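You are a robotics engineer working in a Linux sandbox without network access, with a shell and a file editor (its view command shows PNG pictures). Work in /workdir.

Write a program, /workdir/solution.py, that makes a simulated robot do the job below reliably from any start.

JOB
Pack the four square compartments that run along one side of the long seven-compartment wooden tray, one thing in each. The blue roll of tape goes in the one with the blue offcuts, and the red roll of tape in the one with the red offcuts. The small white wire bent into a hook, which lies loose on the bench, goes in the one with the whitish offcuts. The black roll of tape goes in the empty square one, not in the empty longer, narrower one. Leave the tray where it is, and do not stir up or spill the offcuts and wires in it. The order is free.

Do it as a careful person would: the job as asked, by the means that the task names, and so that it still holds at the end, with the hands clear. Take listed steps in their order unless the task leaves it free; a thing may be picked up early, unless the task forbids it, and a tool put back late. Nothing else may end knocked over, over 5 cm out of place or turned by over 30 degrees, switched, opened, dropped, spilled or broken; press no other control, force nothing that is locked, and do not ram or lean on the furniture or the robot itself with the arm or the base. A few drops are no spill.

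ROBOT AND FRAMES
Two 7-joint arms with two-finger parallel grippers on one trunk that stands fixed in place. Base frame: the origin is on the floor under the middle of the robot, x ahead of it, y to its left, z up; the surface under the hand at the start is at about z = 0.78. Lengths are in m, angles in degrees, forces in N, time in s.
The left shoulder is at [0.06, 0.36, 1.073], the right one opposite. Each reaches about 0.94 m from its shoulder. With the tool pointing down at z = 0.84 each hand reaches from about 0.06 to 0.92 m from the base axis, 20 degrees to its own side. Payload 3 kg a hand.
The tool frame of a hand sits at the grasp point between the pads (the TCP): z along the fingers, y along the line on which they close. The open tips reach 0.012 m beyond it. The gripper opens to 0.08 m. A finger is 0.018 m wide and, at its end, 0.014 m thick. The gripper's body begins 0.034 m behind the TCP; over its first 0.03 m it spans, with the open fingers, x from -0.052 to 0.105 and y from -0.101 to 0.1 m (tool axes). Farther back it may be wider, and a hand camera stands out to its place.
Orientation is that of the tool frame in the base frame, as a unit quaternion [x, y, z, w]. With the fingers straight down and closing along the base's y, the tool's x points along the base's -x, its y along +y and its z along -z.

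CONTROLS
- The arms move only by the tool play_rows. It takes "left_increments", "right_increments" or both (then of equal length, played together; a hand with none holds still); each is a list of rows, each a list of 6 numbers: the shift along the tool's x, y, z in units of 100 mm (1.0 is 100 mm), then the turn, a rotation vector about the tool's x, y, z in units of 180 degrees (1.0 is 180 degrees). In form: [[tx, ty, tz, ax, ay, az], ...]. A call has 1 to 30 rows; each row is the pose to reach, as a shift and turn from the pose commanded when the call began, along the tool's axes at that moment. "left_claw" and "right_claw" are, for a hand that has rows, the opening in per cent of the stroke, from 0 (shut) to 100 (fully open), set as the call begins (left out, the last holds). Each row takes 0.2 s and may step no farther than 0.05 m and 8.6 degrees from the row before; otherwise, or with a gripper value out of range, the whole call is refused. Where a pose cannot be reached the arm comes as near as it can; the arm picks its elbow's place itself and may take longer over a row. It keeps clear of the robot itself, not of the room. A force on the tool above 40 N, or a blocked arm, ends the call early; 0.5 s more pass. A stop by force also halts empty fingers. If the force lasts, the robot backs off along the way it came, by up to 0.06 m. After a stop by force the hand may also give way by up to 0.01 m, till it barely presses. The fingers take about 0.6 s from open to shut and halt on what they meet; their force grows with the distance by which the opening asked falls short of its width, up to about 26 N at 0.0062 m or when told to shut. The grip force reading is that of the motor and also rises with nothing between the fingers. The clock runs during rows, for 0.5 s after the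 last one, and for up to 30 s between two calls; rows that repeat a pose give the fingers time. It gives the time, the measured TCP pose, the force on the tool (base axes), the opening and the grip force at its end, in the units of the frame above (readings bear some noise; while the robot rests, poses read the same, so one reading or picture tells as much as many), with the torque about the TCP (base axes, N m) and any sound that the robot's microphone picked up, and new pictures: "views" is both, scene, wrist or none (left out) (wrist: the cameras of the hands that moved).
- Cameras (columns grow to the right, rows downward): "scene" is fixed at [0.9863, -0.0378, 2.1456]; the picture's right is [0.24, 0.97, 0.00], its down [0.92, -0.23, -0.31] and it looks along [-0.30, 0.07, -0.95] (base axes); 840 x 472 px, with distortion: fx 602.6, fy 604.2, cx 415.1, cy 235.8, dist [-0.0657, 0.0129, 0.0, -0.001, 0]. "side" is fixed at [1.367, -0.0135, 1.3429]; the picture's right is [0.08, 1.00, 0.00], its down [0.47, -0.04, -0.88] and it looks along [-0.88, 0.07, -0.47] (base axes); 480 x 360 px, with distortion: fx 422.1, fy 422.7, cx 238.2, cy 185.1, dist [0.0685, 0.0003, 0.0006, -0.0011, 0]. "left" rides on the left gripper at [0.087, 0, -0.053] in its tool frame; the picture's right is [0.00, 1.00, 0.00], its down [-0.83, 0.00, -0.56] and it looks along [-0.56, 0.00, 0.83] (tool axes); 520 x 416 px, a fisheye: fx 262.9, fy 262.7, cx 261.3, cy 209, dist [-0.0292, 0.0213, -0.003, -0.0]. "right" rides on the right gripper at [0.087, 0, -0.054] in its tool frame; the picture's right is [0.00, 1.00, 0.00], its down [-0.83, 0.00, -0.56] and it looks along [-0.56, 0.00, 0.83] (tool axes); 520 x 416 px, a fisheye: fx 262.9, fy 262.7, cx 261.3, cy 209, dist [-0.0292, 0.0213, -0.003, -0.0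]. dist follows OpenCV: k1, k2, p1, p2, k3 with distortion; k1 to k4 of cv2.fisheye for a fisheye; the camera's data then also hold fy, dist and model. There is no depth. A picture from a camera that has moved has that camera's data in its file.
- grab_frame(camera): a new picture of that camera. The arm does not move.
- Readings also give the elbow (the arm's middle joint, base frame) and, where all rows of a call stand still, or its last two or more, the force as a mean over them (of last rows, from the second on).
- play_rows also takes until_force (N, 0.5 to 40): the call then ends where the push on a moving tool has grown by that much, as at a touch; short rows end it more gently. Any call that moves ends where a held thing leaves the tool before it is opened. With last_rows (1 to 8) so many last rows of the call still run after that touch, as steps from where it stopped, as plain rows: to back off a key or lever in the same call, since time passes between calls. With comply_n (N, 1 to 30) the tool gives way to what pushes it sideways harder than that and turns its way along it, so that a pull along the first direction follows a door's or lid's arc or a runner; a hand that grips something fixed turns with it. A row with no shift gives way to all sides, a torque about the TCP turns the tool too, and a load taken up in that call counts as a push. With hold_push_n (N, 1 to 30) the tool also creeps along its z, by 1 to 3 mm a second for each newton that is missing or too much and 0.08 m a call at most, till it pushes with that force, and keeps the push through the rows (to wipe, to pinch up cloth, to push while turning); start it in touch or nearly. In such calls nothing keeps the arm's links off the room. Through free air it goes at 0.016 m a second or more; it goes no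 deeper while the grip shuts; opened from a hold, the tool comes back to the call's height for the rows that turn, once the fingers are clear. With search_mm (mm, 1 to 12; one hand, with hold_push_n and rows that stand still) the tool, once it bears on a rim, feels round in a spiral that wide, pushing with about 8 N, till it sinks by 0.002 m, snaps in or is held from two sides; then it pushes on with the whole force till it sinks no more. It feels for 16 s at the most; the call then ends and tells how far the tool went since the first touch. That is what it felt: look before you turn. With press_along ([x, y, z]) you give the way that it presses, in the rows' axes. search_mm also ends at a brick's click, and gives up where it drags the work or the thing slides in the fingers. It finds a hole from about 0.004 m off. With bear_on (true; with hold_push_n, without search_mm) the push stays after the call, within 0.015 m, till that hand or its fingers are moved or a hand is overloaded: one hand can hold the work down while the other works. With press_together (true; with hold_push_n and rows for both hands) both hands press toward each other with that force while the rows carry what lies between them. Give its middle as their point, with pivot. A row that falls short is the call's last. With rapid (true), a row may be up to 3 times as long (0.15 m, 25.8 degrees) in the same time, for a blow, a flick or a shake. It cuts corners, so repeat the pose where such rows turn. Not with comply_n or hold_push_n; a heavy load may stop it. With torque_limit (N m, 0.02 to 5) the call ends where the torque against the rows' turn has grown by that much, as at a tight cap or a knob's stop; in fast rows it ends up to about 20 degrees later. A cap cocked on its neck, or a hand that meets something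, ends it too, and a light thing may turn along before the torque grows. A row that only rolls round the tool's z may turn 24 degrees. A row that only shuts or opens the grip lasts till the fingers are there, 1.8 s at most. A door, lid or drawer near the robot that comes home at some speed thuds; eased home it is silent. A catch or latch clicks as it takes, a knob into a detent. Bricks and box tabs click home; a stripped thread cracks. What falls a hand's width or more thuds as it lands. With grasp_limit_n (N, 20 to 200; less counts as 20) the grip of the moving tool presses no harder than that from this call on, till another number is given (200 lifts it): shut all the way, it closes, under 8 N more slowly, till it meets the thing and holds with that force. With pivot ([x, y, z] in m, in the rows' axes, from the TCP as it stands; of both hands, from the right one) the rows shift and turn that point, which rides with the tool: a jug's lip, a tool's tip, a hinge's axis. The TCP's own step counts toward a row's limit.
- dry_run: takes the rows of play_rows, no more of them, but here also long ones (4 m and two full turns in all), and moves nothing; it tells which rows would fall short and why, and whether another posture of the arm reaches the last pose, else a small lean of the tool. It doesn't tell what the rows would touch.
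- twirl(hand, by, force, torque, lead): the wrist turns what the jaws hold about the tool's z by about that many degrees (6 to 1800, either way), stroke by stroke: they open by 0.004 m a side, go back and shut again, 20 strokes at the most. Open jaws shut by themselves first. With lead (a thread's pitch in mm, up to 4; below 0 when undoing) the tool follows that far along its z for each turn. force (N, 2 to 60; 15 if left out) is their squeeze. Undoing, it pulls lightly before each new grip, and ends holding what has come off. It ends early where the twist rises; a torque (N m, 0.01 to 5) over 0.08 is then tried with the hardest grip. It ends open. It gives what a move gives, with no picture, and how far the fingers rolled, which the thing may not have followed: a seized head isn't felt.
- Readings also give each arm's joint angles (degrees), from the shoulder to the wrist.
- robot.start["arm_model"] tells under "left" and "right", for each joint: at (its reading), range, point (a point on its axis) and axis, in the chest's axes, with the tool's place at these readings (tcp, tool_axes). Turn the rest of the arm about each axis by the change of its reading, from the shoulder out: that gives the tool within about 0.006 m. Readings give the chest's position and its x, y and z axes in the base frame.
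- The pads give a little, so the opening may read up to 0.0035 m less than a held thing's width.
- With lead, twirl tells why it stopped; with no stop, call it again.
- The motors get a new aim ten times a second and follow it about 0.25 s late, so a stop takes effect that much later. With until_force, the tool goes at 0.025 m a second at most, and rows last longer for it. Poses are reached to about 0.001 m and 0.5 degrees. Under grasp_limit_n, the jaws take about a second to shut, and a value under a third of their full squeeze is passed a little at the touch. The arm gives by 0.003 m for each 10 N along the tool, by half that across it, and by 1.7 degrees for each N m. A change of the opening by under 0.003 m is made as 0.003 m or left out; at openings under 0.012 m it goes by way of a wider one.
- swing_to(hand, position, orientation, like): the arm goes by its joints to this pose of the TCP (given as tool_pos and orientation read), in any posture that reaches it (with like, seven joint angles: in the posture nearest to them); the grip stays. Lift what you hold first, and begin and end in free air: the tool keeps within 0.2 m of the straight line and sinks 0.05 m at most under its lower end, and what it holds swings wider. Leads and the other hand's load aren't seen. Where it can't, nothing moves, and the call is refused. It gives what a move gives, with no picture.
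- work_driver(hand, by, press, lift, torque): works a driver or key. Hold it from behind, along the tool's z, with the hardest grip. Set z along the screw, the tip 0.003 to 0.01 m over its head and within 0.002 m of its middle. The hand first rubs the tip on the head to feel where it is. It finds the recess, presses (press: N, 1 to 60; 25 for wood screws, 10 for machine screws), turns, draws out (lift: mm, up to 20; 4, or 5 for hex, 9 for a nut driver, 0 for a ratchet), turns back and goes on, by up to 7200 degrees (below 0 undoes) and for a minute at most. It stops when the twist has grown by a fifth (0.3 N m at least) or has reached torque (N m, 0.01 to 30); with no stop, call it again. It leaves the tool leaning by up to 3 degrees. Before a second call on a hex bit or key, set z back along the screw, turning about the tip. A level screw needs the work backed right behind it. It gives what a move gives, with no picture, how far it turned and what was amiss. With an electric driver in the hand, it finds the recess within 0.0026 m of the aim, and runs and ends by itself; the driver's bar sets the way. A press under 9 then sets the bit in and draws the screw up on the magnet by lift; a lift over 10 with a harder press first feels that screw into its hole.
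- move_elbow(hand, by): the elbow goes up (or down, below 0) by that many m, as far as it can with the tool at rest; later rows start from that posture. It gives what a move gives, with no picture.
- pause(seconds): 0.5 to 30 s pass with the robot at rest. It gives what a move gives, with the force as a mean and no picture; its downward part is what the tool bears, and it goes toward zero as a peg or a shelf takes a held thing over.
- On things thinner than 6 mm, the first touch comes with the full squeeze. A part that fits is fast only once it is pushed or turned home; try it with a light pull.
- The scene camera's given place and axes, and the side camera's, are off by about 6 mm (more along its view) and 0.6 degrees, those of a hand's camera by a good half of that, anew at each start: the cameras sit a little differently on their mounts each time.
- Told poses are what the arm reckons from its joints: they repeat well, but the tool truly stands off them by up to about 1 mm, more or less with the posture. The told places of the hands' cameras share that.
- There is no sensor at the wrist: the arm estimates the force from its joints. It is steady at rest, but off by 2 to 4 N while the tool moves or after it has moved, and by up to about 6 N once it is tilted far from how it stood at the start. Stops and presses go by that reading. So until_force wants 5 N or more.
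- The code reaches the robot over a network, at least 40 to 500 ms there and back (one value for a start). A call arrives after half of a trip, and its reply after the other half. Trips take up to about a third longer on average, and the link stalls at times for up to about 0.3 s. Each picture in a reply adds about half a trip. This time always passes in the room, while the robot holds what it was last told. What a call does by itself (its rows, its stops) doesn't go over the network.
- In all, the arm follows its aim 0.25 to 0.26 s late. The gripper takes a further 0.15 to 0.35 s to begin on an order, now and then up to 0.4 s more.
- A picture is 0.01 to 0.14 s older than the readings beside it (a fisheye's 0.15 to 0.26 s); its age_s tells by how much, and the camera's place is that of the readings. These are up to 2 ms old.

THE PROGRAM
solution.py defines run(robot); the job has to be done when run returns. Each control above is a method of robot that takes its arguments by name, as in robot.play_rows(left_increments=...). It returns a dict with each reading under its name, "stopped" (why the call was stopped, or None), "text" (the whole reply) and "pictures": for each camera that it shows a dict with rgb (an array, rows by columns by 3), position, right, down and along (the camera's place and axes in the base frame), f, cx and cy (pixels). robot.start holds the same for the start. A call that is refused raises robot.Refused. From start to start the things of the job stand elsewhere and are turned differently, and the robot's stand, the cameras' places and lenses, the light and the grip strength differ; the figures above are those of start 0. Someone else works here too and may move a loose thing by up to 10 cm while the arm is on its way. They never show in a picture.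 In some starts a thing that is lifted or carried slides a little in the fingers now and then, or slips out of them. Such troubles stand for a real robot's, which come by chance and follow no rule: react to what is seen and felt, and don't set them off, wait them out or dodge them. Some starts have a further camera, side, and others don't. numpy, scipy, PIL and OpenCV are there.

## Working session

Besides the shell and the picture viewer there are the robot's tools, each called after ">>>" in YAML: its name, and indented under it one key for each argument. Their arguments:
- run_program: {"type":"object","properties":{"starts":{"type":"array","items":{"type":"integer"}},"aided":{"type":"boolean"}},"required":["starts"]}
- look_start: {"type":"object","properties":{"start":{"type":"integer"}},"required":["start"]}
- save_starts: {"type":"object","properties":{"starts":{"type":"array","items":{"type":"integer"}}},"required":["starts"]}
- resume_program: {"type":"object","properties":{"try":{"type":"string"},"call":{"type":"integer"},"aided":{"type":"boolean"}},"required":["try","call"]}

Start 0 reads:
time: 0.0
left_tool_pos: [0.5156, 0.269, 1.1373]
left_orientation: [0.001, 1.0, 0.001, -0.001]
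left_contact_force: [0.0, 0.0, 0.0]
left_torque: [0.0, 0.0, 0.0]
left_finger_gap: 0.0801
left_finger_force: 0.1
left_joint angles: [4.7, -16.8, 6.0, 126.9, 1.8, 70.0, 9.7]
left_elbow: [0.046, 0.3531, 1.3991]
right_tool_pos: [0.5236, -0.1672, 1.1361]
right_orientation: [0.0, 1.0, 0.0, 0.0]
right_contact_force: [0.0, 0.0, 0.0]
right_torque: [0.0, 0.0, 0.0]
right_finger_gap: 0.0801
right_finger_force: 0.0
right_joint angles: [16.2, -10.2, 6.0, 120.4, 1.1, 69.8, 21.7]
right_elbow: [0.081, -0.345, 1.3989]
chest position: [-0.0, 0.0002, 1.0731]
chest axes: [[1.0, 0.0, 0.0], [0.0, 1.0, 0.0], [0.0, 0.0, 1.0]]
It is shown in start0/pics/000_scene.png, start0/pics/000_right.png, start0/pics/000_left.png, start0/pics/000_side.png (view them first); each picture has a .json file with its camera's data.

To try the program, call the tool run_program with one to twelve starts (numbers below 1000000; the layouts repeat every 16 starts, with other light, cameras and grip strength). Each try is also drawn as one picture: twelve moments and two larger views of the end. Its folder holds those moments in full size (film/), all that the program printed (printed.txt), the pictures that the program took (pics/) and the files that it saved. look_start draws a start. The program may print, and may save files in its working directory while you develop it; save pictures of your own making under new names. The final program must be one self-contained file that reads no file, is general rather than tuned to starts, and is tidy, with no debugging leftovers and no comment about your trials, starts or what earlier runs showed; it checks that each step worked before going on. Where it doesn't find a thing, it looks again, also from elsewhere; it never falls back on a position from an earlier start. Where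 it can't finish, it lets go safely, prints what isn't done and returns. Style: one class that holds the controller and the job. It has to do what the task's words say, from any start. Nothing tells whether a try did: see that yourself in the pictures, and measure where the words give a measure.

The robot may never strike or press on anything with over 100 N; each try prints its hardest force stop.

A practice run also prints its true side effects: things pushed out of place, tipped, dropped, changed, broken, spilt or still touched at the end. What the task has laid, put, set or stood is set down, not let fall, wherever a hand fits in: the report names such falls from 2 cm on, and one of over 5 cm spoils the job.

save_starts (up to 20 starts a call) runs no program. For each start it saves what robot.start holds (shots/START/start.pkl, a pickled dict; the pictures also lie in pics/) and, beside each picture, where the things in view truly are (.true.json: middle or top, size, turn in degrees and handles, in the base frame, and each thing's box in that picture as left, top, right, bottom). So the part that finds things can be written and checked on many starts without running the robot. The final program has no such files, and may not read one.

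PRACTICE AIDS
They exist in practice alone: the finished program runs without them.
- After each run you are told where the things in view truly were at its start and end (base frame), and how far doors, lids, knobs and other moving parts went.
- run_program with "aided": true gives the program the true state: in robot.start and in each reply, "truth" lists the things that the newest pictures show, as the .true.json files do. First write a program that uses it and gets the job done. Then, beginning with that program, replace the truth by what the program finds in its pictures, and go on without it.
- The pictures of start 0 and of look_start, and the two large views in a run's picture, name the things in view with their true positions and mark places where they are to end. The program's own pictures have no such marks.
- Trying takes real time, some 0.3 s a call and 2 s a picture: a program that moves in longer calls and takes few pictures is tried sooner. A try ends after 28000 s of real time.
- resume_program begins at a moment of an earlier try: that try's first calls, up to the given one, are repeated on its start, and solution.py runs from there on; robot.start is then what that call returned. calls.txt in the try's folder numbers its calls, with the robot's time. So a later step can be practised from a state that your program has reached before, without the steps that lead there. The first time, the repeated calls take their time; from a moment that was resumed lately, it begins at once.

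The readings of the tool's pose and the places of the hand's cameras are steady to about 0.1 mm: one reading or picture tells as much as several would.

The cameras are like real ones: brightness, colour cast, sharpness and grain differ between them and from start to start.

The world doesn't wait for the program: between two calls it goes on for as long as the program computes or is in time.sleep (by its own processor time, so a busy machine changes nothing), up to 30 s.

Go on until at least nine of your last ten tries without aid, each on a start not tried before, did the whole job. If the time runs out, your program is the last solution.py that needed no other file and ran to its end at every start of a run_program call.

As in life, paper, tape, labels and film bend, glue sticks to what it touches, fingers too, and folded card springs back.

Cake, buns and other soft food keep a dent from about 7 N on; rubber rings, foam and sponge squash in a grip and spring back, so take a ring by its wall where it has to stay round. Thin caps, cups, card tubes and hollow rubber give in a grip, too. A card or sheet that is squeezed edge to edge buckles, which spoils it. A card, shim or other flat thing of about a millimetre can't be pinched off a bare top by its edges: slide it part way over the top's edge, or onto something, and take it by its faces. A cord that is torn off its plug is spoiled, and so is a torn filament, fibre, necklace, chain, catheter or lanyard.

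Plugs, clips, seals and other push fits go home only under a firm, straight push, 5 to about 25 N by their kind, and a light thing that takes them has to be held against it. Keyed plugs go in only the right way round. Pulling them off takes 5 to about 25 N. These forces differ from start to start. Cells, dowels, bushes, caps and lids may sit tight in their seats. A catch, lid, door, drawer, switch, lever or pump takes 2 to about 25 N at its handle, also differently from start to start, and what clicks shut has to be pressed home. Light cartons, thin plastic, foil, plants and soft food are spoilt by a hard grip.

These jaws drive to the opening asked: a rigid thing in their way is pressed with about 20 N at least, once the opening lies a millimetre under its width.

```bash
cd /workdir; ls -laR . | head -60; for f in start0/pics/*.json; do echo $f; cat $f; echo; done; nproc; free -g; python3 -c "import sys, numpy, scipy, cv2, PIL; print(sys.version, numpy.__version__, scipy.__version__, cv2.__version__, PIL.__version__)"
```

```text
.:
total 16
drwxr-xr-x  4 agent agent 4096 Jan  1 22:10 .
drwxr-xr-x 22 root  root  4096 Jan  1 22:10 ..
drwxr-xr-x  2 agent agent 4096 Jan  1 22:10 pics
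drwxr-xr-x  3 agent agent 4096 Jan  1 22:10 start0

./pics:
total 8
drwxr-xr-x 2 agent agent 4096 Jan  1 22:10 .
drwxr-xr-x 4 agent agent 4096 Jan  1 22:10 ..

./start0:
total 12
drwxr-xr-x 3 agent agent 4096 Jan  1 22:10 .
drwxr-xr-x 4 agent agent 4096 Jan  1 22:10 ..
drwxr-xr-x 2 agent agent 4096 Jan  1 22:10 pics

./start0/pics:
total 1464
drwxr-xr-x 2 agent agent   4096 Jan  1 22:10 .
drwxr-xr-x 3 agent agent   4096 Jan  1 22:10 ..
-rw-r--r-- 1 agent agent    266 Jan  1  1970 000_left.json
-rw-r--r-- 1 agent agent 304558 Jan  1  1970 000_left.png
-rw-r--r-- 1 agent agent    270 Jan  1  1970 000_right.json
-rw-r--r-- 1 agent agent 290021 Jan  1  1970 000_right.png
-rw-r--r-- 1 agent agent    273 Jan  1  1970 000_scene.json
-rw-r--r-- 1 agent agent 634494 Jan  1  1970 000_scene.png
-rw-r--r-- 1 agent agent    272 Jan  1  1970 000_side.json
-rw-r--r-- 1 agent agent 239668 Jan  1  1970 000_side.png
start0/pics/000_left.json
{"position": [0.4292, 0.27, 1.1913], "right": [0.0028, 1.0, 0.0003], "down": [0.828, -0.0025, 0.5607], "along": [0.5607, -0.0014, -0.828], "f": 262.9, "cx": 261.3, "cy": 209.0, "fy": 262.7, "dist": [-0.0292, 0.0213, -0.003, -0.0], "model": "fisheye", "age_s": 0.208}
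start0/pics/000_right.json
{"position": [0.438, -0.1662, 1.1906], "right": [0.0007, 1.0, -0.0013], "down": [0.8278, 0.0002, 0.5611], "along": [0.5611, -0.0015, -0.8278], "f": 262.9, "cx": 261.3, "cy": 209.0, "fy": 262.7, "dist": [-0.0292, 0.0213, -0.003, -0.0], "model": "fisheye", "age_s": 0.211}
start0/pics/000_scene.json
{"position": [0.9863, -0.0378, 2.1456], "right": [0.2384, 0.9712, 0.0], "down": [0.9241, -0.2269, -0.3076], "along": [-0.2987, 0.0733, -0.9515], "f": 602.6, "cx": 415.1, "cy": 235.8, "fy": 604.2, "dist": [-0.0657, 0.0129, 0.0, -0.001, 0], "model": "radial", "age_s": 0.065}
start0/pics/000_side.json
{"position": [1.367, -0.0135, 1.3429], "right": [0.0765, 0.9971, 0.0], "down": [0.4686, -0.036, -0.8827], "along": [-0.8801, 0.0675, -0.47], "f": 422.1, "cx": 238.2, "cy": 185.1, "fy": 422.7, "dist": [0.0685, 0.0003, 0.0006, -0.0011, 0], "model": "radial", "age_s": 0.051}
2
               total        used        free      shared  buff/cache   available
Mem:               3           0           3           0           0           3
Swap:              0           0           0
3.13.15 (main, Aug  5 2026, 12:25:43) [GCC 15.3.0] 2.3.5 1.16.1 4.12.0 12.3.0
```

View /workdir/start0/pics/000_scene.png

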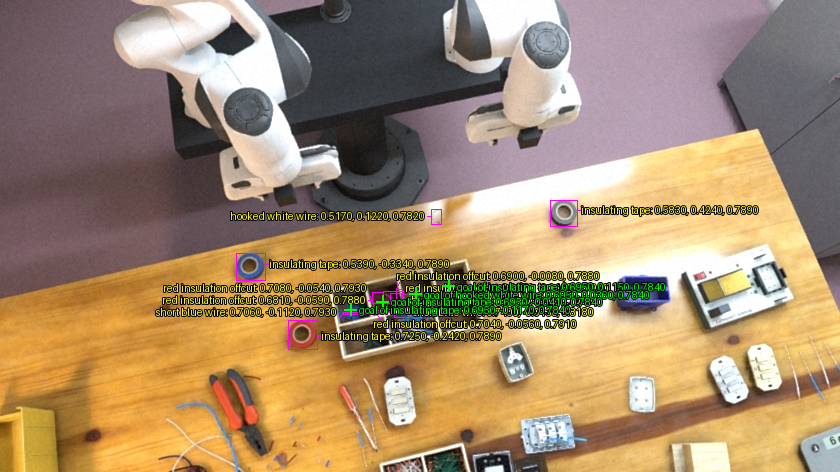

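View /workdir/start0/pics/000_right.png

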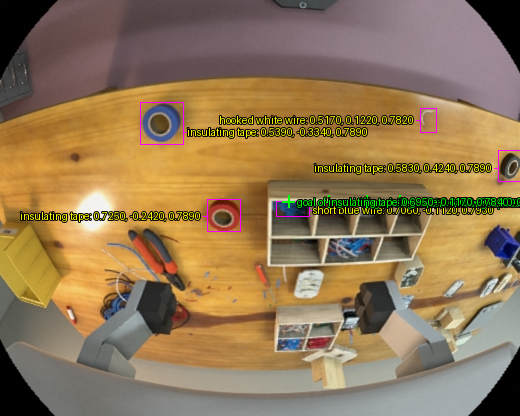

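View /workdir/start0/pics/000_left.png

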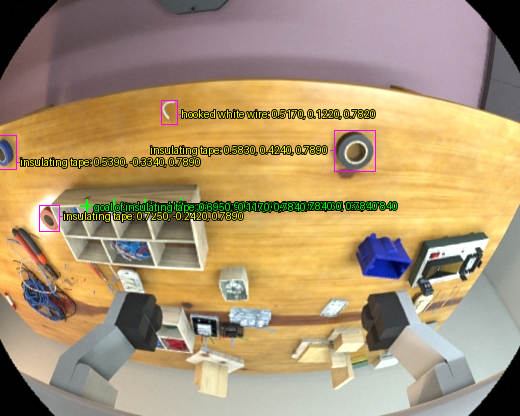

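View /workdir/start0/pics/000_side.png

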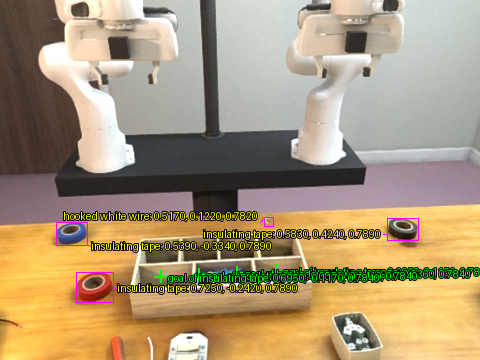

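>>> save_starts:
  starts: [0,1,2,3,4,5,6,7,8,9,10,11,12,13,14,15]

```text
shots/0: start.pkl, pics/000_scene.true.json, pics/000_right.true.json, pics/000_left.true.json, pics/000_side.true.json
shots/1: start.pkl, pics/000_scene.true.json, pics/000_right.true.json, pics/000_left.true.json, pics/000_side.true.json
shots/2: start.pkl, pics/000_scene.true.json, pics/000_right.true.json, pics/000_left.true.json, pics/000_side.true.json
shots/3: start.pkl, pics/000_scene.true.json, pics/000_right.true.json, pics/000_left.true.json, pics/000_side.true.json
shots/4: start.pkl, pics/000_scene.true.json, pics/000_right.true.json, pics/000_left.true.json, pics/000_side.true.json
shots/5: start.pkl, pics/000_scene.true.json, pics/000_right.true.json, pics/000_left.true.json, pics/000_side.true.json
shots/6: start.pkl, pics/000_scene.true.json, pics/000_right.true.json, pics/000_left.true.json, pics/000_side.true.json
shots/7: start.pkl, pics/000_scene.true.json, pics/000_right.true.json, pics/000_left.true.json, pics/000_side.true.json
shots/8: start.pkl, pics/000_scene.true.json, pics/000_right.true.json, pics/000_left.true.json, pics/000_side.true.json
shots/9: start.pkl, pics/000_scene.true.json, pics/000_right.true.json, pics/000_left.true.json, pics/000_side.true.json
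shots/10: start.pkl, pics/000_scene.true.json, pics/000_right.true.json, pics/000_left.true.json, pics/000_side.true.json
shots/11: start.pkl, pics/000_scene.true.json, pics/000_right.true.json, pics/000_left.true.json, pics/000_side.true.json
shots/12: start.pkl, pics/000_scene.true.json, pics/000_right.true.json, pics/000_left.true.json, pics/000_side.true.json
shots/13: start.pkl, pics/000_scene.true.json, pics/000_right.true.json, pics/000_left.true.json, pics/000_side.true.json
shots/14: start.pkl, pics/000_scene.true.json, pics/000_right.true.json, pics/000_left.true.json, pics/000_side.true.json
shots/15: start.pkl, pics/000_scene.true.json, pics/000_right.true.json, pics/000_left.true.json, pics/000_side.true.json
```

```bash
cd /workdir; ls shots/0 shots/0/pics; cat shots/0/pics/000_scene.true.json; echo; python3 -c "
import pickle
s=pickle.load(open('shots/0/start.pkl','rb'))
for k,v in s.items():
    if k=='pictures':
        for n,p in v.items():
            print(n,{a:(b if a!='rgb' else b.shape) for a,b in p.items()})
    else: print(k,repr(v))
"
```

```text
shots/0:
pics
start.pkl

shots/0/pics:
000_left.json
000_left.png
000_left.true.json
000_right.json
000_right.png
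000_right.true.json
000_scene.json
000_scene.png
000_scene.true.json
000_side.json
000_side.png
000_side.true.json
{"time_s": 0.0, "things": [{"name": "insulating tape", "centre": [0.583, 0.424, 0.789], "size": [0.062, 0.062, 0.019], "yaw": 52.0, "tilt": 0, "foot_top_z": [0.78, 0.799], "box": [550, 200, 577, 226]}, {"name": "empty square compartment", "top": [0.695, 0.115, 0.784], "size": [0.074, 0.077], "yaw": 0.0}, {"name": "hooked white wire", "centre": [0.517, 0.122, 0.782], "size": [0.039, 0.023, 0.005], "yaw": -17.0, "tilt": 0, "foot_top_z": [0.779, 0.784], "box": [431, 209, 441, 224]}, {"name": "white offcut compartment", "top": [0.695, 0.036, 0.784], "size": [0.074, 0.072], "yaw": 0.0}, {"name": "insulating tape", "centre": [0.725, -0.242, 0.789], "size": [0.062, 0.062, 0.019], "yaw": -175.0, "tilt": 0, "foot_top_z": [0.78, 0.799], "box": [288, 320, 317, 349]}, {"name": "red offcut compartment", "top": [0.695, -0.041, 0.784], "size": [0.074, 0.07], "yaw": 0.0}, {"name": "insulating tape", "centre": [0.539, -0.334, 0.789], "size": [0.062, 0.062, 0.019], "yaw": -169.0, "tilt": 0, "foot_top_z": [0.78, 0.799], "box": [236, 253, 265, 280]}, {"name": "blue offcut compartment", "top": [0.695, -0.117, 0.784], "size": [0.074, 0.073], "yaw": 0.0}, {"name": "short blue wire", "centre": [0.706, -0.112, 0.793], "size": [0.066, 0.005, 0.004], "yaw": 74.0, "tilt": 92, "foot_top_z": [0.782, 0.803], "box": [343, 312, 370, 314]}, {"name": "red insulation offcut", "centre": [0.681, -0.059, 0.788], "size": [0.035, 0.006, 0.004], "yaw": 122.0, "tilt": 154, "foot_top_z": [0.782, 0.794], "box": [372, 292, 383, 303]}, {"name": "red insulation offcut", "centre": [0.704, -0.056, 0.791], "size": [0.035, 0.006, 0.004], "yaw": 96.0, "tilt": 91, "foot_top_z": [0.782, 0.801], "box": [373, 303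, 387, 310]}, {"name": "red insulation offcut", "centre": [0.708, -0.054, 0.793], "size": [0.045, 0.007, 0.004], "yaw": 96.0, "tilt": 21, "foot_top_z": [0.783, 0.803], "box": [373, 303, 390, 312]}, {"name": "short white wire", "centre": [0.697, -0.024, 0.795], "size": [0.068, 0.004, 0.003], "yaw": 34.0, "tilt": 150, "foot_top_z": [0.783, 0.808], "box": [383, 291, 403, 309]}, {"name": "red insulation offcut", "centre": [0.697, -0.016, 0.794], "size": [0.04, 0.011, 0.005], "yaw": 21.0, "tilt": 39, "foot_top_z": [0.788, 0.799], "box": [390, 293, 401, 307]}, {"name": "short blue wire", "centre": [0.74, -0.013, 0.818], "size": [0.034, 0.007, 0.004], "yaw": 90.0, "tilt": 159, "foot_top_z": [0.815, 0.821], "box": [394, 313, 409, 317]}, {"name": "red insulation offcut", "centre": [0.69, -0.008, 0.788], "size": [0.039, 0.005, 0.004], "yaw": 4.0, "tilt": 150, "foot_top_z": [0.783, 0.794], "box": [396, 289, 402, 304]}]}
stopped None
text 'time: 0.0\nleft_tool_pos: [0.5156, 0.269, 1.1373]\nleft_orientation: [0.001, 1.0, 0.001, -0.001]\nleft_contact_force: [0.0, 0.0, 0.0]\nleft_torque: [0.0, 0.0, 0.0]\nleft_finger_gap: 0.0801\nleft_finger_force: 0.1\nleft_joint angles: [4.7, -16.8, 6.0, 126.9, 1.8, 70.0, 9.7]\nleft_elbow: [0.046, 0.3531, 1.3991]\nright_tool_pos: [0.5236, -0.1672, 1.1361]\nright_orientation: [0.0, 1.0, 0.0, 0.0]\nright_contact_force: [0.0, 0.0, 0.0]\nright_torque: [0.0, 0.0, 0.0]\nright_finger_gap: 0.0801\nright_finger_force: 0.0\nright_joint angles: [16.2, -10.2, 6.0, 120.4, 1.1, 69.8, 21.7]\nright_elbow: [0.081, -0.345, 1.3989]\nchest position: [-0.0, 0.0002, 1.0731]\nchest axes: [[1.0, 0.0, 0.0], [0.0, 1.0, 0.0], [0.0, 0.0, 1.0]]'
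time 0.0
left_tool_pos [0.5156, 0.269, 1.1373]
left_orientation [0.001, 1.0, 0.001, -0.001]
left_contact_force [0.0, 0.0, 0.0]
left_torque [0.0, 0.0, 0.0]
left_finger_gap 0.0801
left_finger_force 0.1
left_joint angles [4.7, -16.8, 6.0, 126.9, 1.8, 70.0, 9.7]
left_elbow [0.046, 0.3531, 1.3991]
right_tool_pos [0.5236, -0.1672, 1.1361]
right_orientation [0.0, 1.0, 0.0, 0.0]
right_contact_force [0.0, 0.0, 0.0]
right_torque [0.0, 0.0, 0.0]
right_finger_gap 0.0801
right_finger_force 0.0
right_joint angles [16.2, -10.2, 6.0, 120.4, 1.1, 69.8, 21.7]
right_elbow [0.081, -0.345, 1.3989]
chest position [-0.0, 0.0002, 1.0731]
chest axes [[1.0, 0.0, 0.0], [0.0, 1.0, 0.0], [0.0, 0.0, 1.0]]
scene {'position': array([ 0.9863, -0.0378,  2.1456]), 'right': array([0.2384, 0.9712, 0.    ]), 'down': array([ 0.9241, -0.2269, -0.3076]), 'along': array([-0.2987,  0.0733, -0.9515]), 'f': 602.6, 'cx': 415.1, 'cy': 235.8, 'fy': 604.2, 'dist': array([-0.0657,  0.0129,  0.    , -0.001 ,  0.    ]), 'model': 'radial', 'age_s': 0.065, 'rgb': (472, 840, 3)}
right {'position': array([ 0.438 , -0.1662,  1.1906]), 'right': array([ 7.0e-04,  1.0e+00, -1.3e-03]), 'down': array([8.278e-01, 2.000e-04, 5.611e-01]), 'along': array([ 0.5611, -0.0015, -0.8278]), 'f': 262.9, 'cx': 261.3, 'cy': 209.0, 'fy': 262.7, 'dist': array([-0.0292,  0.0213, -0.003 , -0.    ]), 'model': 'fisheye', 'age_s': 0.211, 'rgb': (416, 520, 3)}
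left {'position': array([0.4292, 0.27  , 1.1913]), 'right': array([2.8e-03, 1.0e+00, 3.0e-04]), 'down': array([ 0.828 , -0.0025,  0.5607]), 'along': array([ 0.5607, -0.0014, -0.828 ]), 'f': 262.9, 'cx': 261.3, 'cy': 209.0, 'fy': 262.7, 'dist': array([-0.0292,  0.0213, -0.003 , -0.    ]), 'model': 'fisheye', 'age_s': 0.208, 'rgb': (416, 520, 3)}
side {'position': array([ 1.367 , -0.0135,  1.3429]), 'right': array([0.0765, 0.9971, 0.    ]), 'down': array([ 0.4686, -0.036 , -0.8827]), 'along': array([-0.8801,  0.0675, -0.47  ]), 'f': 422.1, 'cx': 238.2, 'cy': 185.1, 'fy': 422.7, 'dist': array([ 0.0685,  0.0003,  0.0006, -0.0011,  0.    ]), 'model': 'radial', 'age_s': 0.051, 'rgb': (360, 480, 3)}
arm_model {'left': {'at': [4.73, -16.84, 5.96, 126.89, 1.76, 69.95, 9.69], 'range': [[-164.0, 164.0], [-99.0, 99.0], [-164.0, 164.0], [6.0, 174.0], [-164.0, 164.0], [-33.0, 179.0], [-209.0, 119.0]], 'point': [[0.06, 0.36, 0.0], [0.06, 0.36, 0.0], [-0.0312, 0.3676, 0.3024], [0.0463, 0.3525, 0.3262], [0.4291, 0.2837, 0.2715], [0.4291, 0.2837, 0.2715], [0.5157, 0.2688, 0.1644]], 'axis': [[0.0, 0.0, -1.0], [0.0825, 0.9966, 0.0], [0.2887, -0.0239, -0.9571], [0.181, 0.983, 0.0301], [-0.9252, 0.1599, 0.344], [0.1707, 0.9853, 0.0013], [0.0011, -0.0015, 1.0]], 'slides': [False, False, False, False, False, False, False], 'tcp': [0.5156, 0.269, 0.0644], 'tool_axes': [[-1.0, 0.0024, 0.0011], [0.0024, 1.0, 0.0015], [-0.0011, 0.0015, -1.0]]}, 'right': {'at': [16.19, -10.25, 5.98, 120.42, 1.14, 69.83, 21.7], 'range': [[-164.0, 164.0], [-99.0, 99.0], [-164.0, 164.0], [6.0, 174.0], [-164.0, 164.0], [-33.0, 179.0], [-209.0, 119.0]], 'point': [[0.06, -0.36, 0.0], [0.06, -0.36, 0.0], [0.006, -0.3757, 0.311], [0.0812, -0.3449, 0.3256], [0.4419, -0.1997, 0.2702], [0.4419, -0.1997, 0.2702], [0.5235, -0.1672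, 0.1632]], 'axis': [[0.0, 0.0, 1.0], [-0.2789, 0.9603, 0.0], [-0.1708, -0.0496, 0.984], [-0.3759, 0.9265, -0.0185], [0.8719, 0.3468, -0.3456], [-0.3695, 0.9292, 0.0001], [-0.0008, -0.0002, -1.0]], 'slides': [False, False, False, False, False, False, False], 'tcp': [0.5235, -0.1672, 0.0632], 'tool_axes': [[-1.0, 0.0002, 0.0008], [0.0002, 1.0, -0.0002], [-0.0008, -0.0002, -1.0]]}}
```

View /workdir/shots/0/pics/000_scene.png

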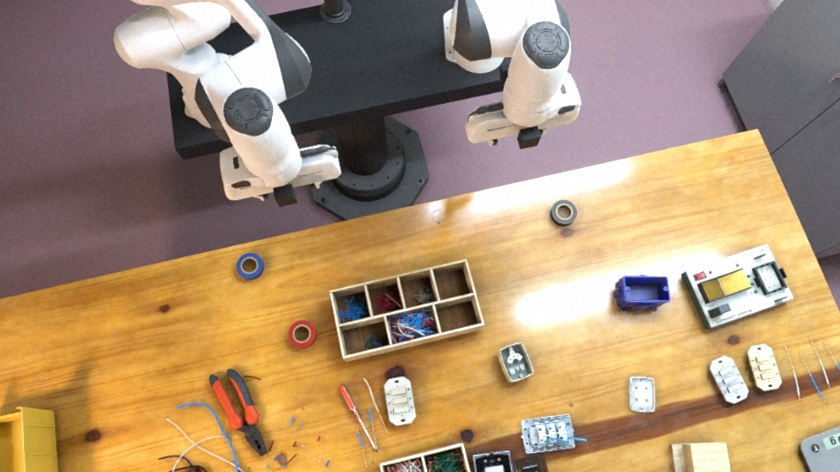

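```bash
cd /workdir; mkdir -p dev view; cat > dev/survey.py <<'E'
import json, pickle, numpy as np, cv2
for s in range(16):
    st=pickle.load(open(f'shots/{s}/start.pkl','rb'))
    seen={}
    print('start',s, 'L',st['left_tool_pos'],'R',st['right_tool_pos'], list(st['pictures']), st['chest position'], 'scene',st['pictures']['scene']['position'])
    for cam in ['scene','left','right','side']:
        try: t=json.load(open(f'shots/{s}/pics/000_{cam}.true.json'))
        except: continue
        for th in t['things']:
            p=tuple(th.get('centre',th.get('top')))
            seen.setdefault((th['name'],p),(th,[]))[1].append(cam)
    for (n,p),(th,c) in sorted(seen.items()):
        if 'tape' in n or 'hook' in n or 'compartment' in n or 'tray' in n:
            print('   ',n,p,th['size'],th['yaw'],th.get('tilt'),th.get('foot_top_z'),c)
for g in range(4):
    ims=[cv2.imread(f'shots/{s}/pics/000_scene.png') for s in range(4*g,4*g+4)]
    ims=[cv2.resize(i,(840,472)) for i in ims]
    cv2.imwrite(f'view/scene{g}.png',np.vstack([np.hstack(ims[:2]),np.hstack(ims[2:])]))
E
python3 dev/survey.py
```

```text
start 0 L [0.5156, 0.269, 1.1373] R [0.5236, -0.1672, 1.1361] ['scene', 'right', 'left', 'side'] [-0.0, 0.0002, 1.0731] scene [ 0.9863 -0.0378  2.1456]
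    blue offcut compartment (0.695, -0.117, 0.784) [0.074, 0.073] 0.0 None None ['scene', 'left', 'right', 'side']
    empty square compartment (0.695, 0.115, 0.784) [0.074, 0.077] 0.0 None None ['scene', 'left', 'right', 'side']
    hooked white wire (0.517, 0.122, 0.782) [0.039, 0.023, 0.005] -17.0 0 [0.779, 0.784] ['scene', 'left', 'right', 'side']
    insulating tape (0.539, -0.334, 0.789) [0.062, 0.062, 0.019] -169.0 0 [0.78, 0.799] ['scene', 'left', 'right', 'side']
    insulating tape (0.583, 0.424, 0.789) [0.062, 0.062, 0.019] 52.0 0 [0.78, 0.799] ['scene', 'left', 'right', 'side']
    insulating tape (0.725, -0.242, 0.789) [0.062, 0.062, 0.019] -175.0 0 [0.78, 0.799] ['scene', 'left', 'right', 'side']
    red offcut compartment (0.695, -0.041, 0.784) [0.074, 0.07] 0.0 None None ['scene', 'left', 'right', 'side']
    white offcut compartment (0.695, 0.036, 0.784) [0.074, 0.072] 0.0 None None ['scene', 'left', 'right', 'side']
start 1 L [0.4832, 0.2197, 1.0959] R [0.6031, -0.1833, 1.1521] ['scene', 'right', 'left', 'side'] [0.0, -0.0001, 1.0732] scene [0.5767 0.2828 1.8339]
    blue offcut compartment (0.645, -0.067, 0.784) [0.074, 0.073] 0.0 None None ['scene', 'left', 'right', 'side']
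    empty square compartment (0.645, 0.165, 0.784) [0.074, 0.077] 0.0 None None ['scene', 'left', 'right', 'side']
    hooked white wire (0.501, 0.255, 0.782) [0.039, 0.023, 0.005] -8.0 0 [0.779, 0.784] ['scene', 'left', 'right', 'side']
    insulating tape (0.492, -0.107, 0.789) [0.062, 0.062, 0.019] 101.0 0 [0.78, 0.799] ['scene', 'left', 'right', 'side']
    insulating tape (0.51, -0.328, 0.789) [0.062, 0.062, 0.019] -149.0 0 [0.78, 0.799] ['scene', 'left', 'right', 'side']
    insulating tape (0.655, 0.399, 0.789) [0.062, 0.062, 0.019] 162.0 0 [0.78, 0.799] ['scene', 'left', 'right', 'side']
    red offcut compartment (0.645, 0.009, 0.784) [0.074, 0.07] 0.0 None None ['scene', 'left', 'right', 'side']
    white offcut compartment (0.645, 0.085, 0.784) [0.074, 0.072] 0.0 None None ['scene', 'left', 'right', 'side']
start 2 L [0.5627, 0.2649, 1.0659] R [0.4676, -0.2191, 1.0848] ['scene', 'right', 'left', 'side'] [-0.0001, 0.0002, 1.0729] scene [0.7185 0.2218 1.8181]
    blue offcut compartment (0.695, -0.117, 0.784) [0.074, 0.073] 0.0 None None ['scene', 'left', 'right', 'side']
    empty square compartment (0.695, 0.115, 0.784) [0.074, 0.077] 0.0 None None ['scene', 'left', 'right', 'side']
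    hooked white wire (0.622, 0.338, 0.782) [0.039, 0.023, 0.005] -16.0 0 [0.779, 0.784] ['scene', 'left', 'right', 'side']
    insulating tape (0.525, -0.194, 0.789) [0.062, 0.062, 0.019] 98.0 0 [0.78, 0.799] ['scene', 'left', 'right', 'side']
    insulating tape (0.528, -0.3, 0.789) [0.062, 0.062, 0.019] -41.0 0 [0.78, 0.799] ['scene', 'left', 'right', 'side']
    insulating tape (0.559, 0.405, 0.789) [0.062, 0.062, 0.019] -161.0 0 [0.78, 0.799] ['scene', 'left', 'right', 'side']
    red offcut compartment (0.695, -0.041, 0.784) [0.074, 0.07] 0.0 None None ['scene', 'left', 'right', 'side']
    white offcut compartment (0.695, 0.035, 0.784) [0.074, 0.072] 0.0 None None ['scene', 'left', 'right', 'side']
start 3 L [0.561, 0.2232, 1.1636] R [0.5504, -0.2827, 1.0872] ['scene', 'right', 'left', 'side'] [0.0, -0.0002, 1.073] scene [ 0.5227 -0.0147  1.7688]
    blue offcut compartment (0.745, -0.167, 0.784) [0.074, 0.073] 0.0 None None ['scene', 'left', 'right', 'side']
    empty square compartment (0.745, 0.065, 0.784) [0.074, 0.077] 0.0 None None ['scene', 'left', 'right', 'side']
    hooked white wire (0.65, 0.036, 0.782) [0.039, 0.023, 0.005] -179.0 0 [0.779, 0.784] ['scene', 'left', 'right', 'side']
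    insulating tape (0.575, -0.137, 0.789) [0.062, 0.062, 0.019] 160.0 0 [0.78, 0.799] ['scene', 'left', 'right', 'side']
    insulating tape (0.639, -0.272, 0.789) [0.062, 0.062, 0.019] 138.0 0 [0.78, 0.799] ['scene', 'left', 'right', 'side']
    insulating tape (0.746, 0.243, 0.789) [0.062, 0.062, 0.019] -141.0 0 [0.78, 0.799] ['scene', 'left', 'right', 'side']
    red offcut compartment (0.745, -0.091, 0.784) [0.074, 0.07] 0.0 None None ['scene', 'left', 'right', 'side']
    white offcut compartment (0.745, -0.014, 0.784) [0.074, 0.072] 0.0 None None ['scene', 'left', 'right', 'side']
start 4 L [0.5594, 0.2008, 1.1537] R [0.5319, -0.3221, 1.0837] ['scene', 'right', 'left', 'side'] [-0.0, 0.0001, 1.073] scene [0.4935 0.1456 1.8611]
    blue offcut compartment (0.745, -0.117, 0.784) [0.074, 0.073] 0.0 None None ['scene', 'left', 'right', 'side']
    empty square compartment (0.745, 0.115, 0.784) [0.074, 0.077] 0.0 None None ['scene', 'left', 'right', 'side']
    hooked white wire (0.551, 0.041, 0.782) [0.039, 0.023, 0.005] 96.0 0 [0.779, 0.784] ['scene', 'left', 'right', 'side']
    insulating tape (0.679, -0.423, 0.789) [0.062, 0.062, 0.019] 51.0 0 [0.78, 0.799] ['scene', 'left', 'right', 'side']
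    insulating tape (0.745, -0.247, 0.789) [0.062, 0.062, 0.019] 137.0 0 [0.78, 0.799] ['scene', 'left', 'right', 'side']
    insulating tape (0.747, 0.352, 0.789) [0.062, 0.062, 0.019] 80.0 0 [0.78, 0.799] ['scene', 'left', 'right', 'side']
    red offcut compartment (0.745, -0.041, 0.784) [0.074, 0.07] 0.0 None None ['scene', 'left', 'right', 'side']
    white offcut compartment (0.745, 0.036, 0.784) [0.074, 0.072] 0.0 None None ['scene', 'left', 'right', 'side']
start 5 L [0.6285, 0.2358, 1.1307] R [0.4922, -0.2902, 1.0986] ['scene', 'right', 'left', 'side'] [0.0003, -0.0001, 1.0729] scene [0.3608 0.0325 1.897 ]
    blue offcut compartment (0.645, -0.167, 0.784) [0.074, 0.073] 0.0 None None ['scene', 'left', 'right', 'side']
    empty square compartment (0.645, 0.065, 0.784) [0.074, 0.077] 0.0 None None ['scene', 'left', 'right', 'side']
    hooked white wire (0.566, -0.028, 0.782) [0.039, 0.023, 0.005] 174.0 0 [0.779, 0.784] ['scene', 'left', 'right', 'side']
    insulating tape (0.479, -0.27, 0.789) [0.062, 0.062, 0.019] 135.0 0 [0.78, 0.799] ['scene', 'left', 'right', 'side']
    insulating tape (0.534, 0.404, 0.789) [0.062, 0.062, 0.019] -160.0 0 [0.78, 0.799] ['scene', 'left', 'right', 'side']
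    insulating tape (0.633, -0.341, 0.789) [0.062, 0.062, 0.019] 84.0 0 [0.78, 0.799] ['scene', 'left', 'right', 'side']
    red offcut compartment (0.645, -0.091, 0.784) [0.074, 0.07] 0.0 None None ['scene', 'left', 'right', 'side']
    white offcut compartment (0.645, -0.014, 0.784) [0.074, 0.072] 0.0 None None ['scene', 'left', 'right', 'side']
start 6 L [0.6048, 0.2357, 1.0671] R [0.4833, -0.2169, 1.079] ['scene', 'right', 'left', 'side'] [-0.0001, 0.0001, 1.073] scene [ 0.8489 -0.0032  1.7558]
    blue offcut compartment (0.695, -0.117, 0.784) [0.074, 0.073] 0.0 None None ['scene', 'left', 'right', 'side']
    empty square compartment (0.695, 0.115, 0.784) [0.074, 0.077] 0.0 None None ['scene', 'left', 'right', 'side']
    hooked white wire (0.617, 0.119, 0.782) [0.039, 0.023, 0.005] 107.0 0 [0.779, 0.784] ['scene', 'left', 'right', 'side']
    insulating tape (0.565, -0.19, 0.789) [0.062, 0.062, 0.019] -15.0 0 [0.78, 0.799] ['scene', 'left', 'right', 'side']
    insulating tape (0.66, 0.208, 0.789) [0.062, 0.062, 0.019] -85.0 0 [0.78, 0.799] ['scene', 'left', 'right', 'side']
    insulating tape (0.734, -0.262, 0.789) [0.062, 0.062, 0.019] -145.0 0 [0.78, 0.799] ['scene', 'left', 'right', 'side']
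    red offcut compartment (0.695, -0.041, 0.784) [0.074, 0.07] 0.0 None None ['scene', 'left', 'right', 'side']
    white offcut compartment (0.695, 0.036, 0.784) [0.074, 0.072] 0.0 None None ['scene', 'left', 'right', 'side']
start 7 L [0.5843, 0.2734, 1.1004] R [0.6039, -0.2938, 1.0879] ['scene', 'right', 'left', 'side'] [-0.0001, -0.0, 1.073] scene [ 0.2948 -0.1392  1.8621]
    blue offcut compartment (0.695, -0.117, 0.784) [0.074, 0.073] 0.0 None None ['scene', 'left', 'right', 'side']
    empty square compartment (0.695, 0.115, 0.784) [0.074, 0.077] 0.0 None None ['scene', 'left', 'right', 'side']
    hooked white wire (0.517, 0.104, 0.782) [0.039, 0.023, 0.005] -162.0 0 [0.779, 0.784] ['scene', 'left', 'right', 'side']
    insulating tape (0.502, 0.309, 0.789) [0.062, 0.062, 0.019] -178.0 0 [0.78, 0.799] ['scene', 'left', 'right', 'side']
    insulating tape (0.53, 0.03, 0.789) [0.062, 0.062, 0.019] 118.0 0 [0.78, 0.799] ['scene', 'left', 'right', 'side']
    insulating tape (0.573, -0.435, 0.789) [0.062, 0.062, 0.019] 128.0 0 [0.78, 0.799] ['scene', 'left', 'right', 'side']
    red offcut compartment (0.695, -0.041, 0.784) [0.074, 0.07] 0.0 None None ['scene', 'left', 'right', 'side']
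    white offcut compartment (0.695, 0.035, 0.784) [0.074, 0.072] 0.0 None None ['scene', 'left', 'right', 'side']
start 8 L [0.5143, 0.2524, 1.1355] R [0.6033, -0.1859, 1.076] ['scene', 'right', 'left', 'side'] [0.0, -0.0, 1.073] scene [0.6855 0.1659 1.8549]
    blue offcut compartment (0.695, -0.117, 0.784) [0.074, 0.073] 0.0 None None ['scene', 'left', 'right', 'side']
    empty square compartment (0.695, 0.115, 0.784) [0.074, 0.077] 0.0 None None ['scene', 'left', 'right', 'side']
    hooked white wire (0.552, 0.248, 0.782) [0.039, 0.023, 0.005] -26.0 0 [0.779, 0.784] ['scene', 'left', 'right', 'side']
    insulating tape (0.57, -0.071, 0.789) [0.062, 0.062, 0.019] 109.0 0 [0.78, 0.799] ['scene', 'left', 'right', 'side']
    insulating tape (0.585, 0.476, 0.789) [0.062, 0.062, 0.019] 65.0 0 [0.78, 0.799] ['scene', 'left', 'right', 'side']
    insulating tape (0.619, -0.226, 0.789) [0.062, 0.062, 0.019] -103.0 0 [0.78, 0.799] ['scene', 'left', 'right', 'side']
    red offcut compartment (0.695, -0.041, 0.784) [0.074, 0.07] 0.0 None None ['scene', 'left', 'right', 'side']
    white offcut compartment (0.695, 0.036, 0.784) [0.074, 0.072] 0.0 None None ['scene', 'left', 'right', 'side']
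start 9 L [0.5795, 0.2974, 1.1376] R [0.6241, -0.2384, 1.134] ['scene', 'right', 'left', 'side'] [-0.0001, -0.0001, 1.0731] scene [0.7174 0.3673 2.2493]
    blue offcut compartment (0.695, -0.117, 0.784) [0.074, 0.073] 0.0 None None ['scene', 'left', 'right', 'side']
    empty square compartment (0.695, 0.115, 0.784) [0.074, 0.077] 0.0 None None ['scene', 'left', 'right', 'side']
    hooked white wire (0.5, 0.073, 0.782) [0.039, 0.023, 0.005] 91.0 0 [0.779, 0.784] ['scene', 'left', 'right', 'side']
    insulating tape (0.524, 0.43, 0.789) [0.062, 0.062, 0.019] -120.0 0 [0.78, 0.799] ['scene', 'left', 'right', 'side']
    insulating tape (0.578, -0.029, 0.789) [0.062, 0.062, 0.019] 164.0 0 [0.78, 0.799] ['scene', 'left', 'right', 'side']
    insulating tape (0.69, -0.402, 0.789) [0.062, 0.062, 0.019] 118.0 0 [0.78, 0.799] ['scene', 'left', 'right', 'side']
    red offcut compartment (0.695, -0.041, 0.784) [0.074, 0.07] 0.0 None None ['scene', 'left', 'right', 'side']
    white offcut compartment (0.695, 0.036, 0.784) [0.074, 0.072] 0.0 None None ['scene', 'left', 'right', 'side']
start 10 L [0.5178, 0.204, 1.1091] R [0.4848, -0.1898, 1.109] ['scene', 'right', 'left', 'side'] [-0.0, 0.0002, 1.0731] scene [0.6317 0.1527 1.8826]
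    blue offcut compartment (0.695, -0.167, 0.784) [0.074, 0.073] 0.0 None None ['scene', 'left', 'right', 'side']
    empty square compartment (0.695, 0.065, 0.784) [0.074, 0.077] 0.0 None None ['scene', 'left', 'right', 'side']
    hooked white wire (0.536, 0.288, 0.782) [0.039, 0.023, 0.005] 159.0 0 [0.779, 0.784] ['scene', 'left', 'right', 'side']
    insulating tape (0.572, -0.037, 0.789) [0.062, 0.062, 0.019] 116.0 0 [0.78, 0.799] ['scene', 'left', 'right', 'side']
    insulating tape (0.62, 0.405, 0.789) [0.062, 0.062, 0.019] -112.0 0 [0.78, 0.799] ['scene', 'left', 'right', 'side']
    insulating tape (0.723, -0.278, 0.789) [0.062, 0.062, 0.019] 55.0 0 [0.78, 0.799] ['scene', 'left', 'right', 'side']
    red offcut compartment (0.695, -0.091, 0.784) [0.074, 0.07] 0.0 None None ['scene', 'left', 'right', 'side']
    white offcut compartment (0.695, -0.015, 0.784) [0.074, 0.072] 0.0 None None ['scene', 'left', 'right', 'side']
start 11 L [0.5078, 0.1601, 1.0776] R [0.5465, -0.2113, 1.0976] ['scene', 'right', 'left', 'side'] [0.0001, -0.0, 1.0731] scene [0.581  0.0806 1.8475]
    blue offcut compartment (0.745, -0.117, 0.784) [0.074, 0.073] 0.0 None None ['scene', 'left', 'right', 'side']
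    empty square compartment (0.745, 0.115, 0.784) [0.074, 0.077] 0.0 None None ['scene', 'left', 'right', 'side']
    hooked white wire (0.582, 0.216, 0.782) [0.039, 0.023, 0.005] 4.0 0 [0.779, 0.784] ['scene', 'left', 'right', 'side']
    insulating tape (0.568, -0.19, 0.789) [0.062, 0.062, 0.019] -158.0 0 [0.78, 0.799] ['scene', 'left', 'right', 'side']
    insulating tape (0.674, 0.324, 0.789) [0.062, 0.062, 0.019] -164.0 0 [0.78, 0.799] ['scene', 'left', 'right', 'side']
    insulating tape (0.721, -0.311, 0.789) [0.062, 0.062, 0.019] -19.0 0 [0.78, 0.799] ['scene', 'left', 'right', 'side']
    long offcut tray (0.78, 0.0, 0.812) [0.154, 0.316, 0.064] 0.0 0 [0.78, 0.844] ['scene', 'left', 'right', 'side']
    red offcut compartment (0.745, -0.041, 0.784) [0.074, 0.07] 0.0 None None ['scene', 'left', 'right', 'side']
    white offcut compartment (0.745, 0.035, 0.784) [0.074, 0.072] 0.0 None None ['scene', 'left', 'right', 'side']
start 12 L [0.5241, 0.1743, 1.0843] R [0.5513, -0.2821, 1.0961] ['scene', 'right', 'left', 'side'] [-0.0, -0.0001, 1.0729] scene [ 0.9463 -0.0895  2.1114]
    blue offcut compartment (0.645, -0.117, 0.784) [0.074, 0.073] 0.0 None None ['scene', 'left', 'right', 'side']
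    empty square compartment (0.645, 0.115, 0.784) [0.074, 0.077] 0.0 None None ['scene', 'left', 'right', 'side']
    hooked white wire (0.556, -0.029, 0.782) [0.039, 0.023, 0.005] 40.0 0 [0.779, 0.784] ['scene', 'left', 'right', 'side']
    insulating tape (0.474, -0.151, 0.789) [0.062, 0.062, 0.019] -20.0 0 [0.78, 0.799] ['scene', 'left', 'right', 'side']
    insulating tape (0.518, 0.34, 0.789) [0.062, 0.062, 0.019] 48.0 0 [0.78, 0.799] ['scene', 'left', 'right', 'side']
    insulating tape (0.619, -0.294, 0.789) [0.062, 0.062, 0.019] -168.0 0 [0.78, 0.799] ['scene', 'left', 'right', 'side']
    red offcut compartment (0.645, -0.041, 0.784) [0.074, 0.07] 0.0 None None ['scene', 'left', 'right', 'side']
    white offcut compartment (0.645, 0.036, 0.784) [0.074, 0.072] 0.0 None None ['scene', 'left', 'right', 'side']
start 13 L [0.5612, 0.2876, 1.0585] R [0.5864, -0.1855, 1.0958] ['scene', 'right', 'left', 'side'] [0.0001, 0.0001, 1.0731] scene [ 0.6346 -0.2714  1.9229]
    blue offcut compartment (0.645, -0.117, 0.784) [0.074, 0.073] 0.0 None None ['scene', 'left', 'right', 'side']
    empty square compartment (0.645, 0.115, 0.784) [0.074, 0.077] 0.0 None None ['scene', 'left', 'right', 'side']
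    hooked white wire (0.498, 0.178, 0.782) [0.039, 0.023, 0.005] -18.0 0 [0.779, 0.784] ['scene', 'left', 'right', 'side']
    insulating tape (0.539, 0.104, 0.789) [0.062, 0.062, 0.019] 91.0 0 [0.78, 0.799] ['scene', 'left', 'right', 'side']
    insulating tape (0.606, -0.464, 0.789) [0.062, 0.062, 0.019] -135.0 0 [0.78, 0.799] ['scene', 'left', 'right', 'side']
    insulating tape (0.634, 0.454, 0.789) [0.062, 0.062, 0.019] -177.0 0 [0.78, 0.799] ['scene', 'left', 'right', 'side']
    red offcut compartment (0.645, -0.041, 0.784) [0.074, 0.07] 0.0 None None ['scene', 'left', 'right', 'side']
    white offcut compartment (0.645, 0.036, 0.784) [0.074, 0.072] 0.0 None None ['scene', 'left', 'right', 'side']
start 14 L [0.5593, 0.1655, 1.1055] R [0.6305, -0.2145, 1.0548] ['scene', 'right', 'left', 'side'] [-0.0001, -0.0, 1.073] scene [ 0.6916 -0.0222  2.2599]
    blue offcut compartment (0.695, -0.117, 0.784) [0.074, 0.073] 0.0 None None ['scene', 'left', 'right', 'side']
    empty square compartment (0.695, 0.115, 0.784) [0.074, 0.077] 0.0 None None ['scene', 'left', 'right', 'side']
    hooked white wire (0.595, 0.139, 0.782) [0.039, 0.023, 0.005] 72.0 0 [0.779, 0.784] ['scene', 'left', 'right', 'side']
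    insulating tape (0.541, -0.2, 0.789) [0.062, 0.062, 0.019] 107.0 0 [0.78, 0.799] ['scene', 'left', 'right', 'side']
    insulating tape (0.552, 0.362, 0.789) [0.062, 0.062, 0.019] 20.0 0 [0.78, 0.799] ['scene', 'left', 'right', 'side']
    insulating tape (0.696, -0.377, 0.789) [0.062, 0.062, 0.019] 40.0 0 [0.78, 0.799] ['scene', 'left', 'right', 'side']
    red offcut compartment (0.695, -0.041, 0.784) [0.074, 0.07] 0.0 None None ['scene', 'left', 'right', 'side']
    white offcut compartment (0.695, 0.036, 0.784) [0.074, 0.072] 0.0 None None ['scene', 'left', 'right', 'side']
start 15 L [0.4777, 0.1987, 1.1196] R [0.5657, -0.3029, 1.0889] ['scene', 'right', 'left', 'side'] [-0.0, -0.0, 1.073] scene [0.6567 0.0407 1.7944]
    blue offcut compartment (0.695, -0.117, 0.784) [0.074, 0.073] 0.0 None None ['scene', 'left', 'right', 'side']
    empty square compartment (0.695, 0.115, 0.784) [0.074, 0.077] 0.0 None None ['scene', 'left', 'right', 'side']
    hooked white wire (0.604, 0.087, 0.782) [0.039, 0.023, 0.005] 4.0 0 [0.779, 0.784] ['scene', 'left', 'right', 'side']
    insulating tape (0.584, -0.317, 0.789) [0.062, 0.062, 0.019] 170.0 0 [0.78, 0.799] ['scene', 'left', 'right', 'side']
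    insulating tape (0.593, -0.153, 0.789) [0.062, 0.062, 0.019] -54.0 0 [0.78, 0.799] ['scene', 'left', 'right', 'side']
    insulating tape (0.697, 0.257, 0.789) [0.062, 0.062, 0.019] -128.0 0 [0.78, 0.799] ['scene', 'left', 'right', 'side']
    red offcut compartment (0.695, -0.041, 0.784) [0.074, 0.07] 0.0 None None ['scene', 'left', 'right', 'side']
    white offcut compartment (0.695, 0.036, 0.784) [0.074, 0.072] 0.0 None None ['scene', 'left', 'right', 'side']
```

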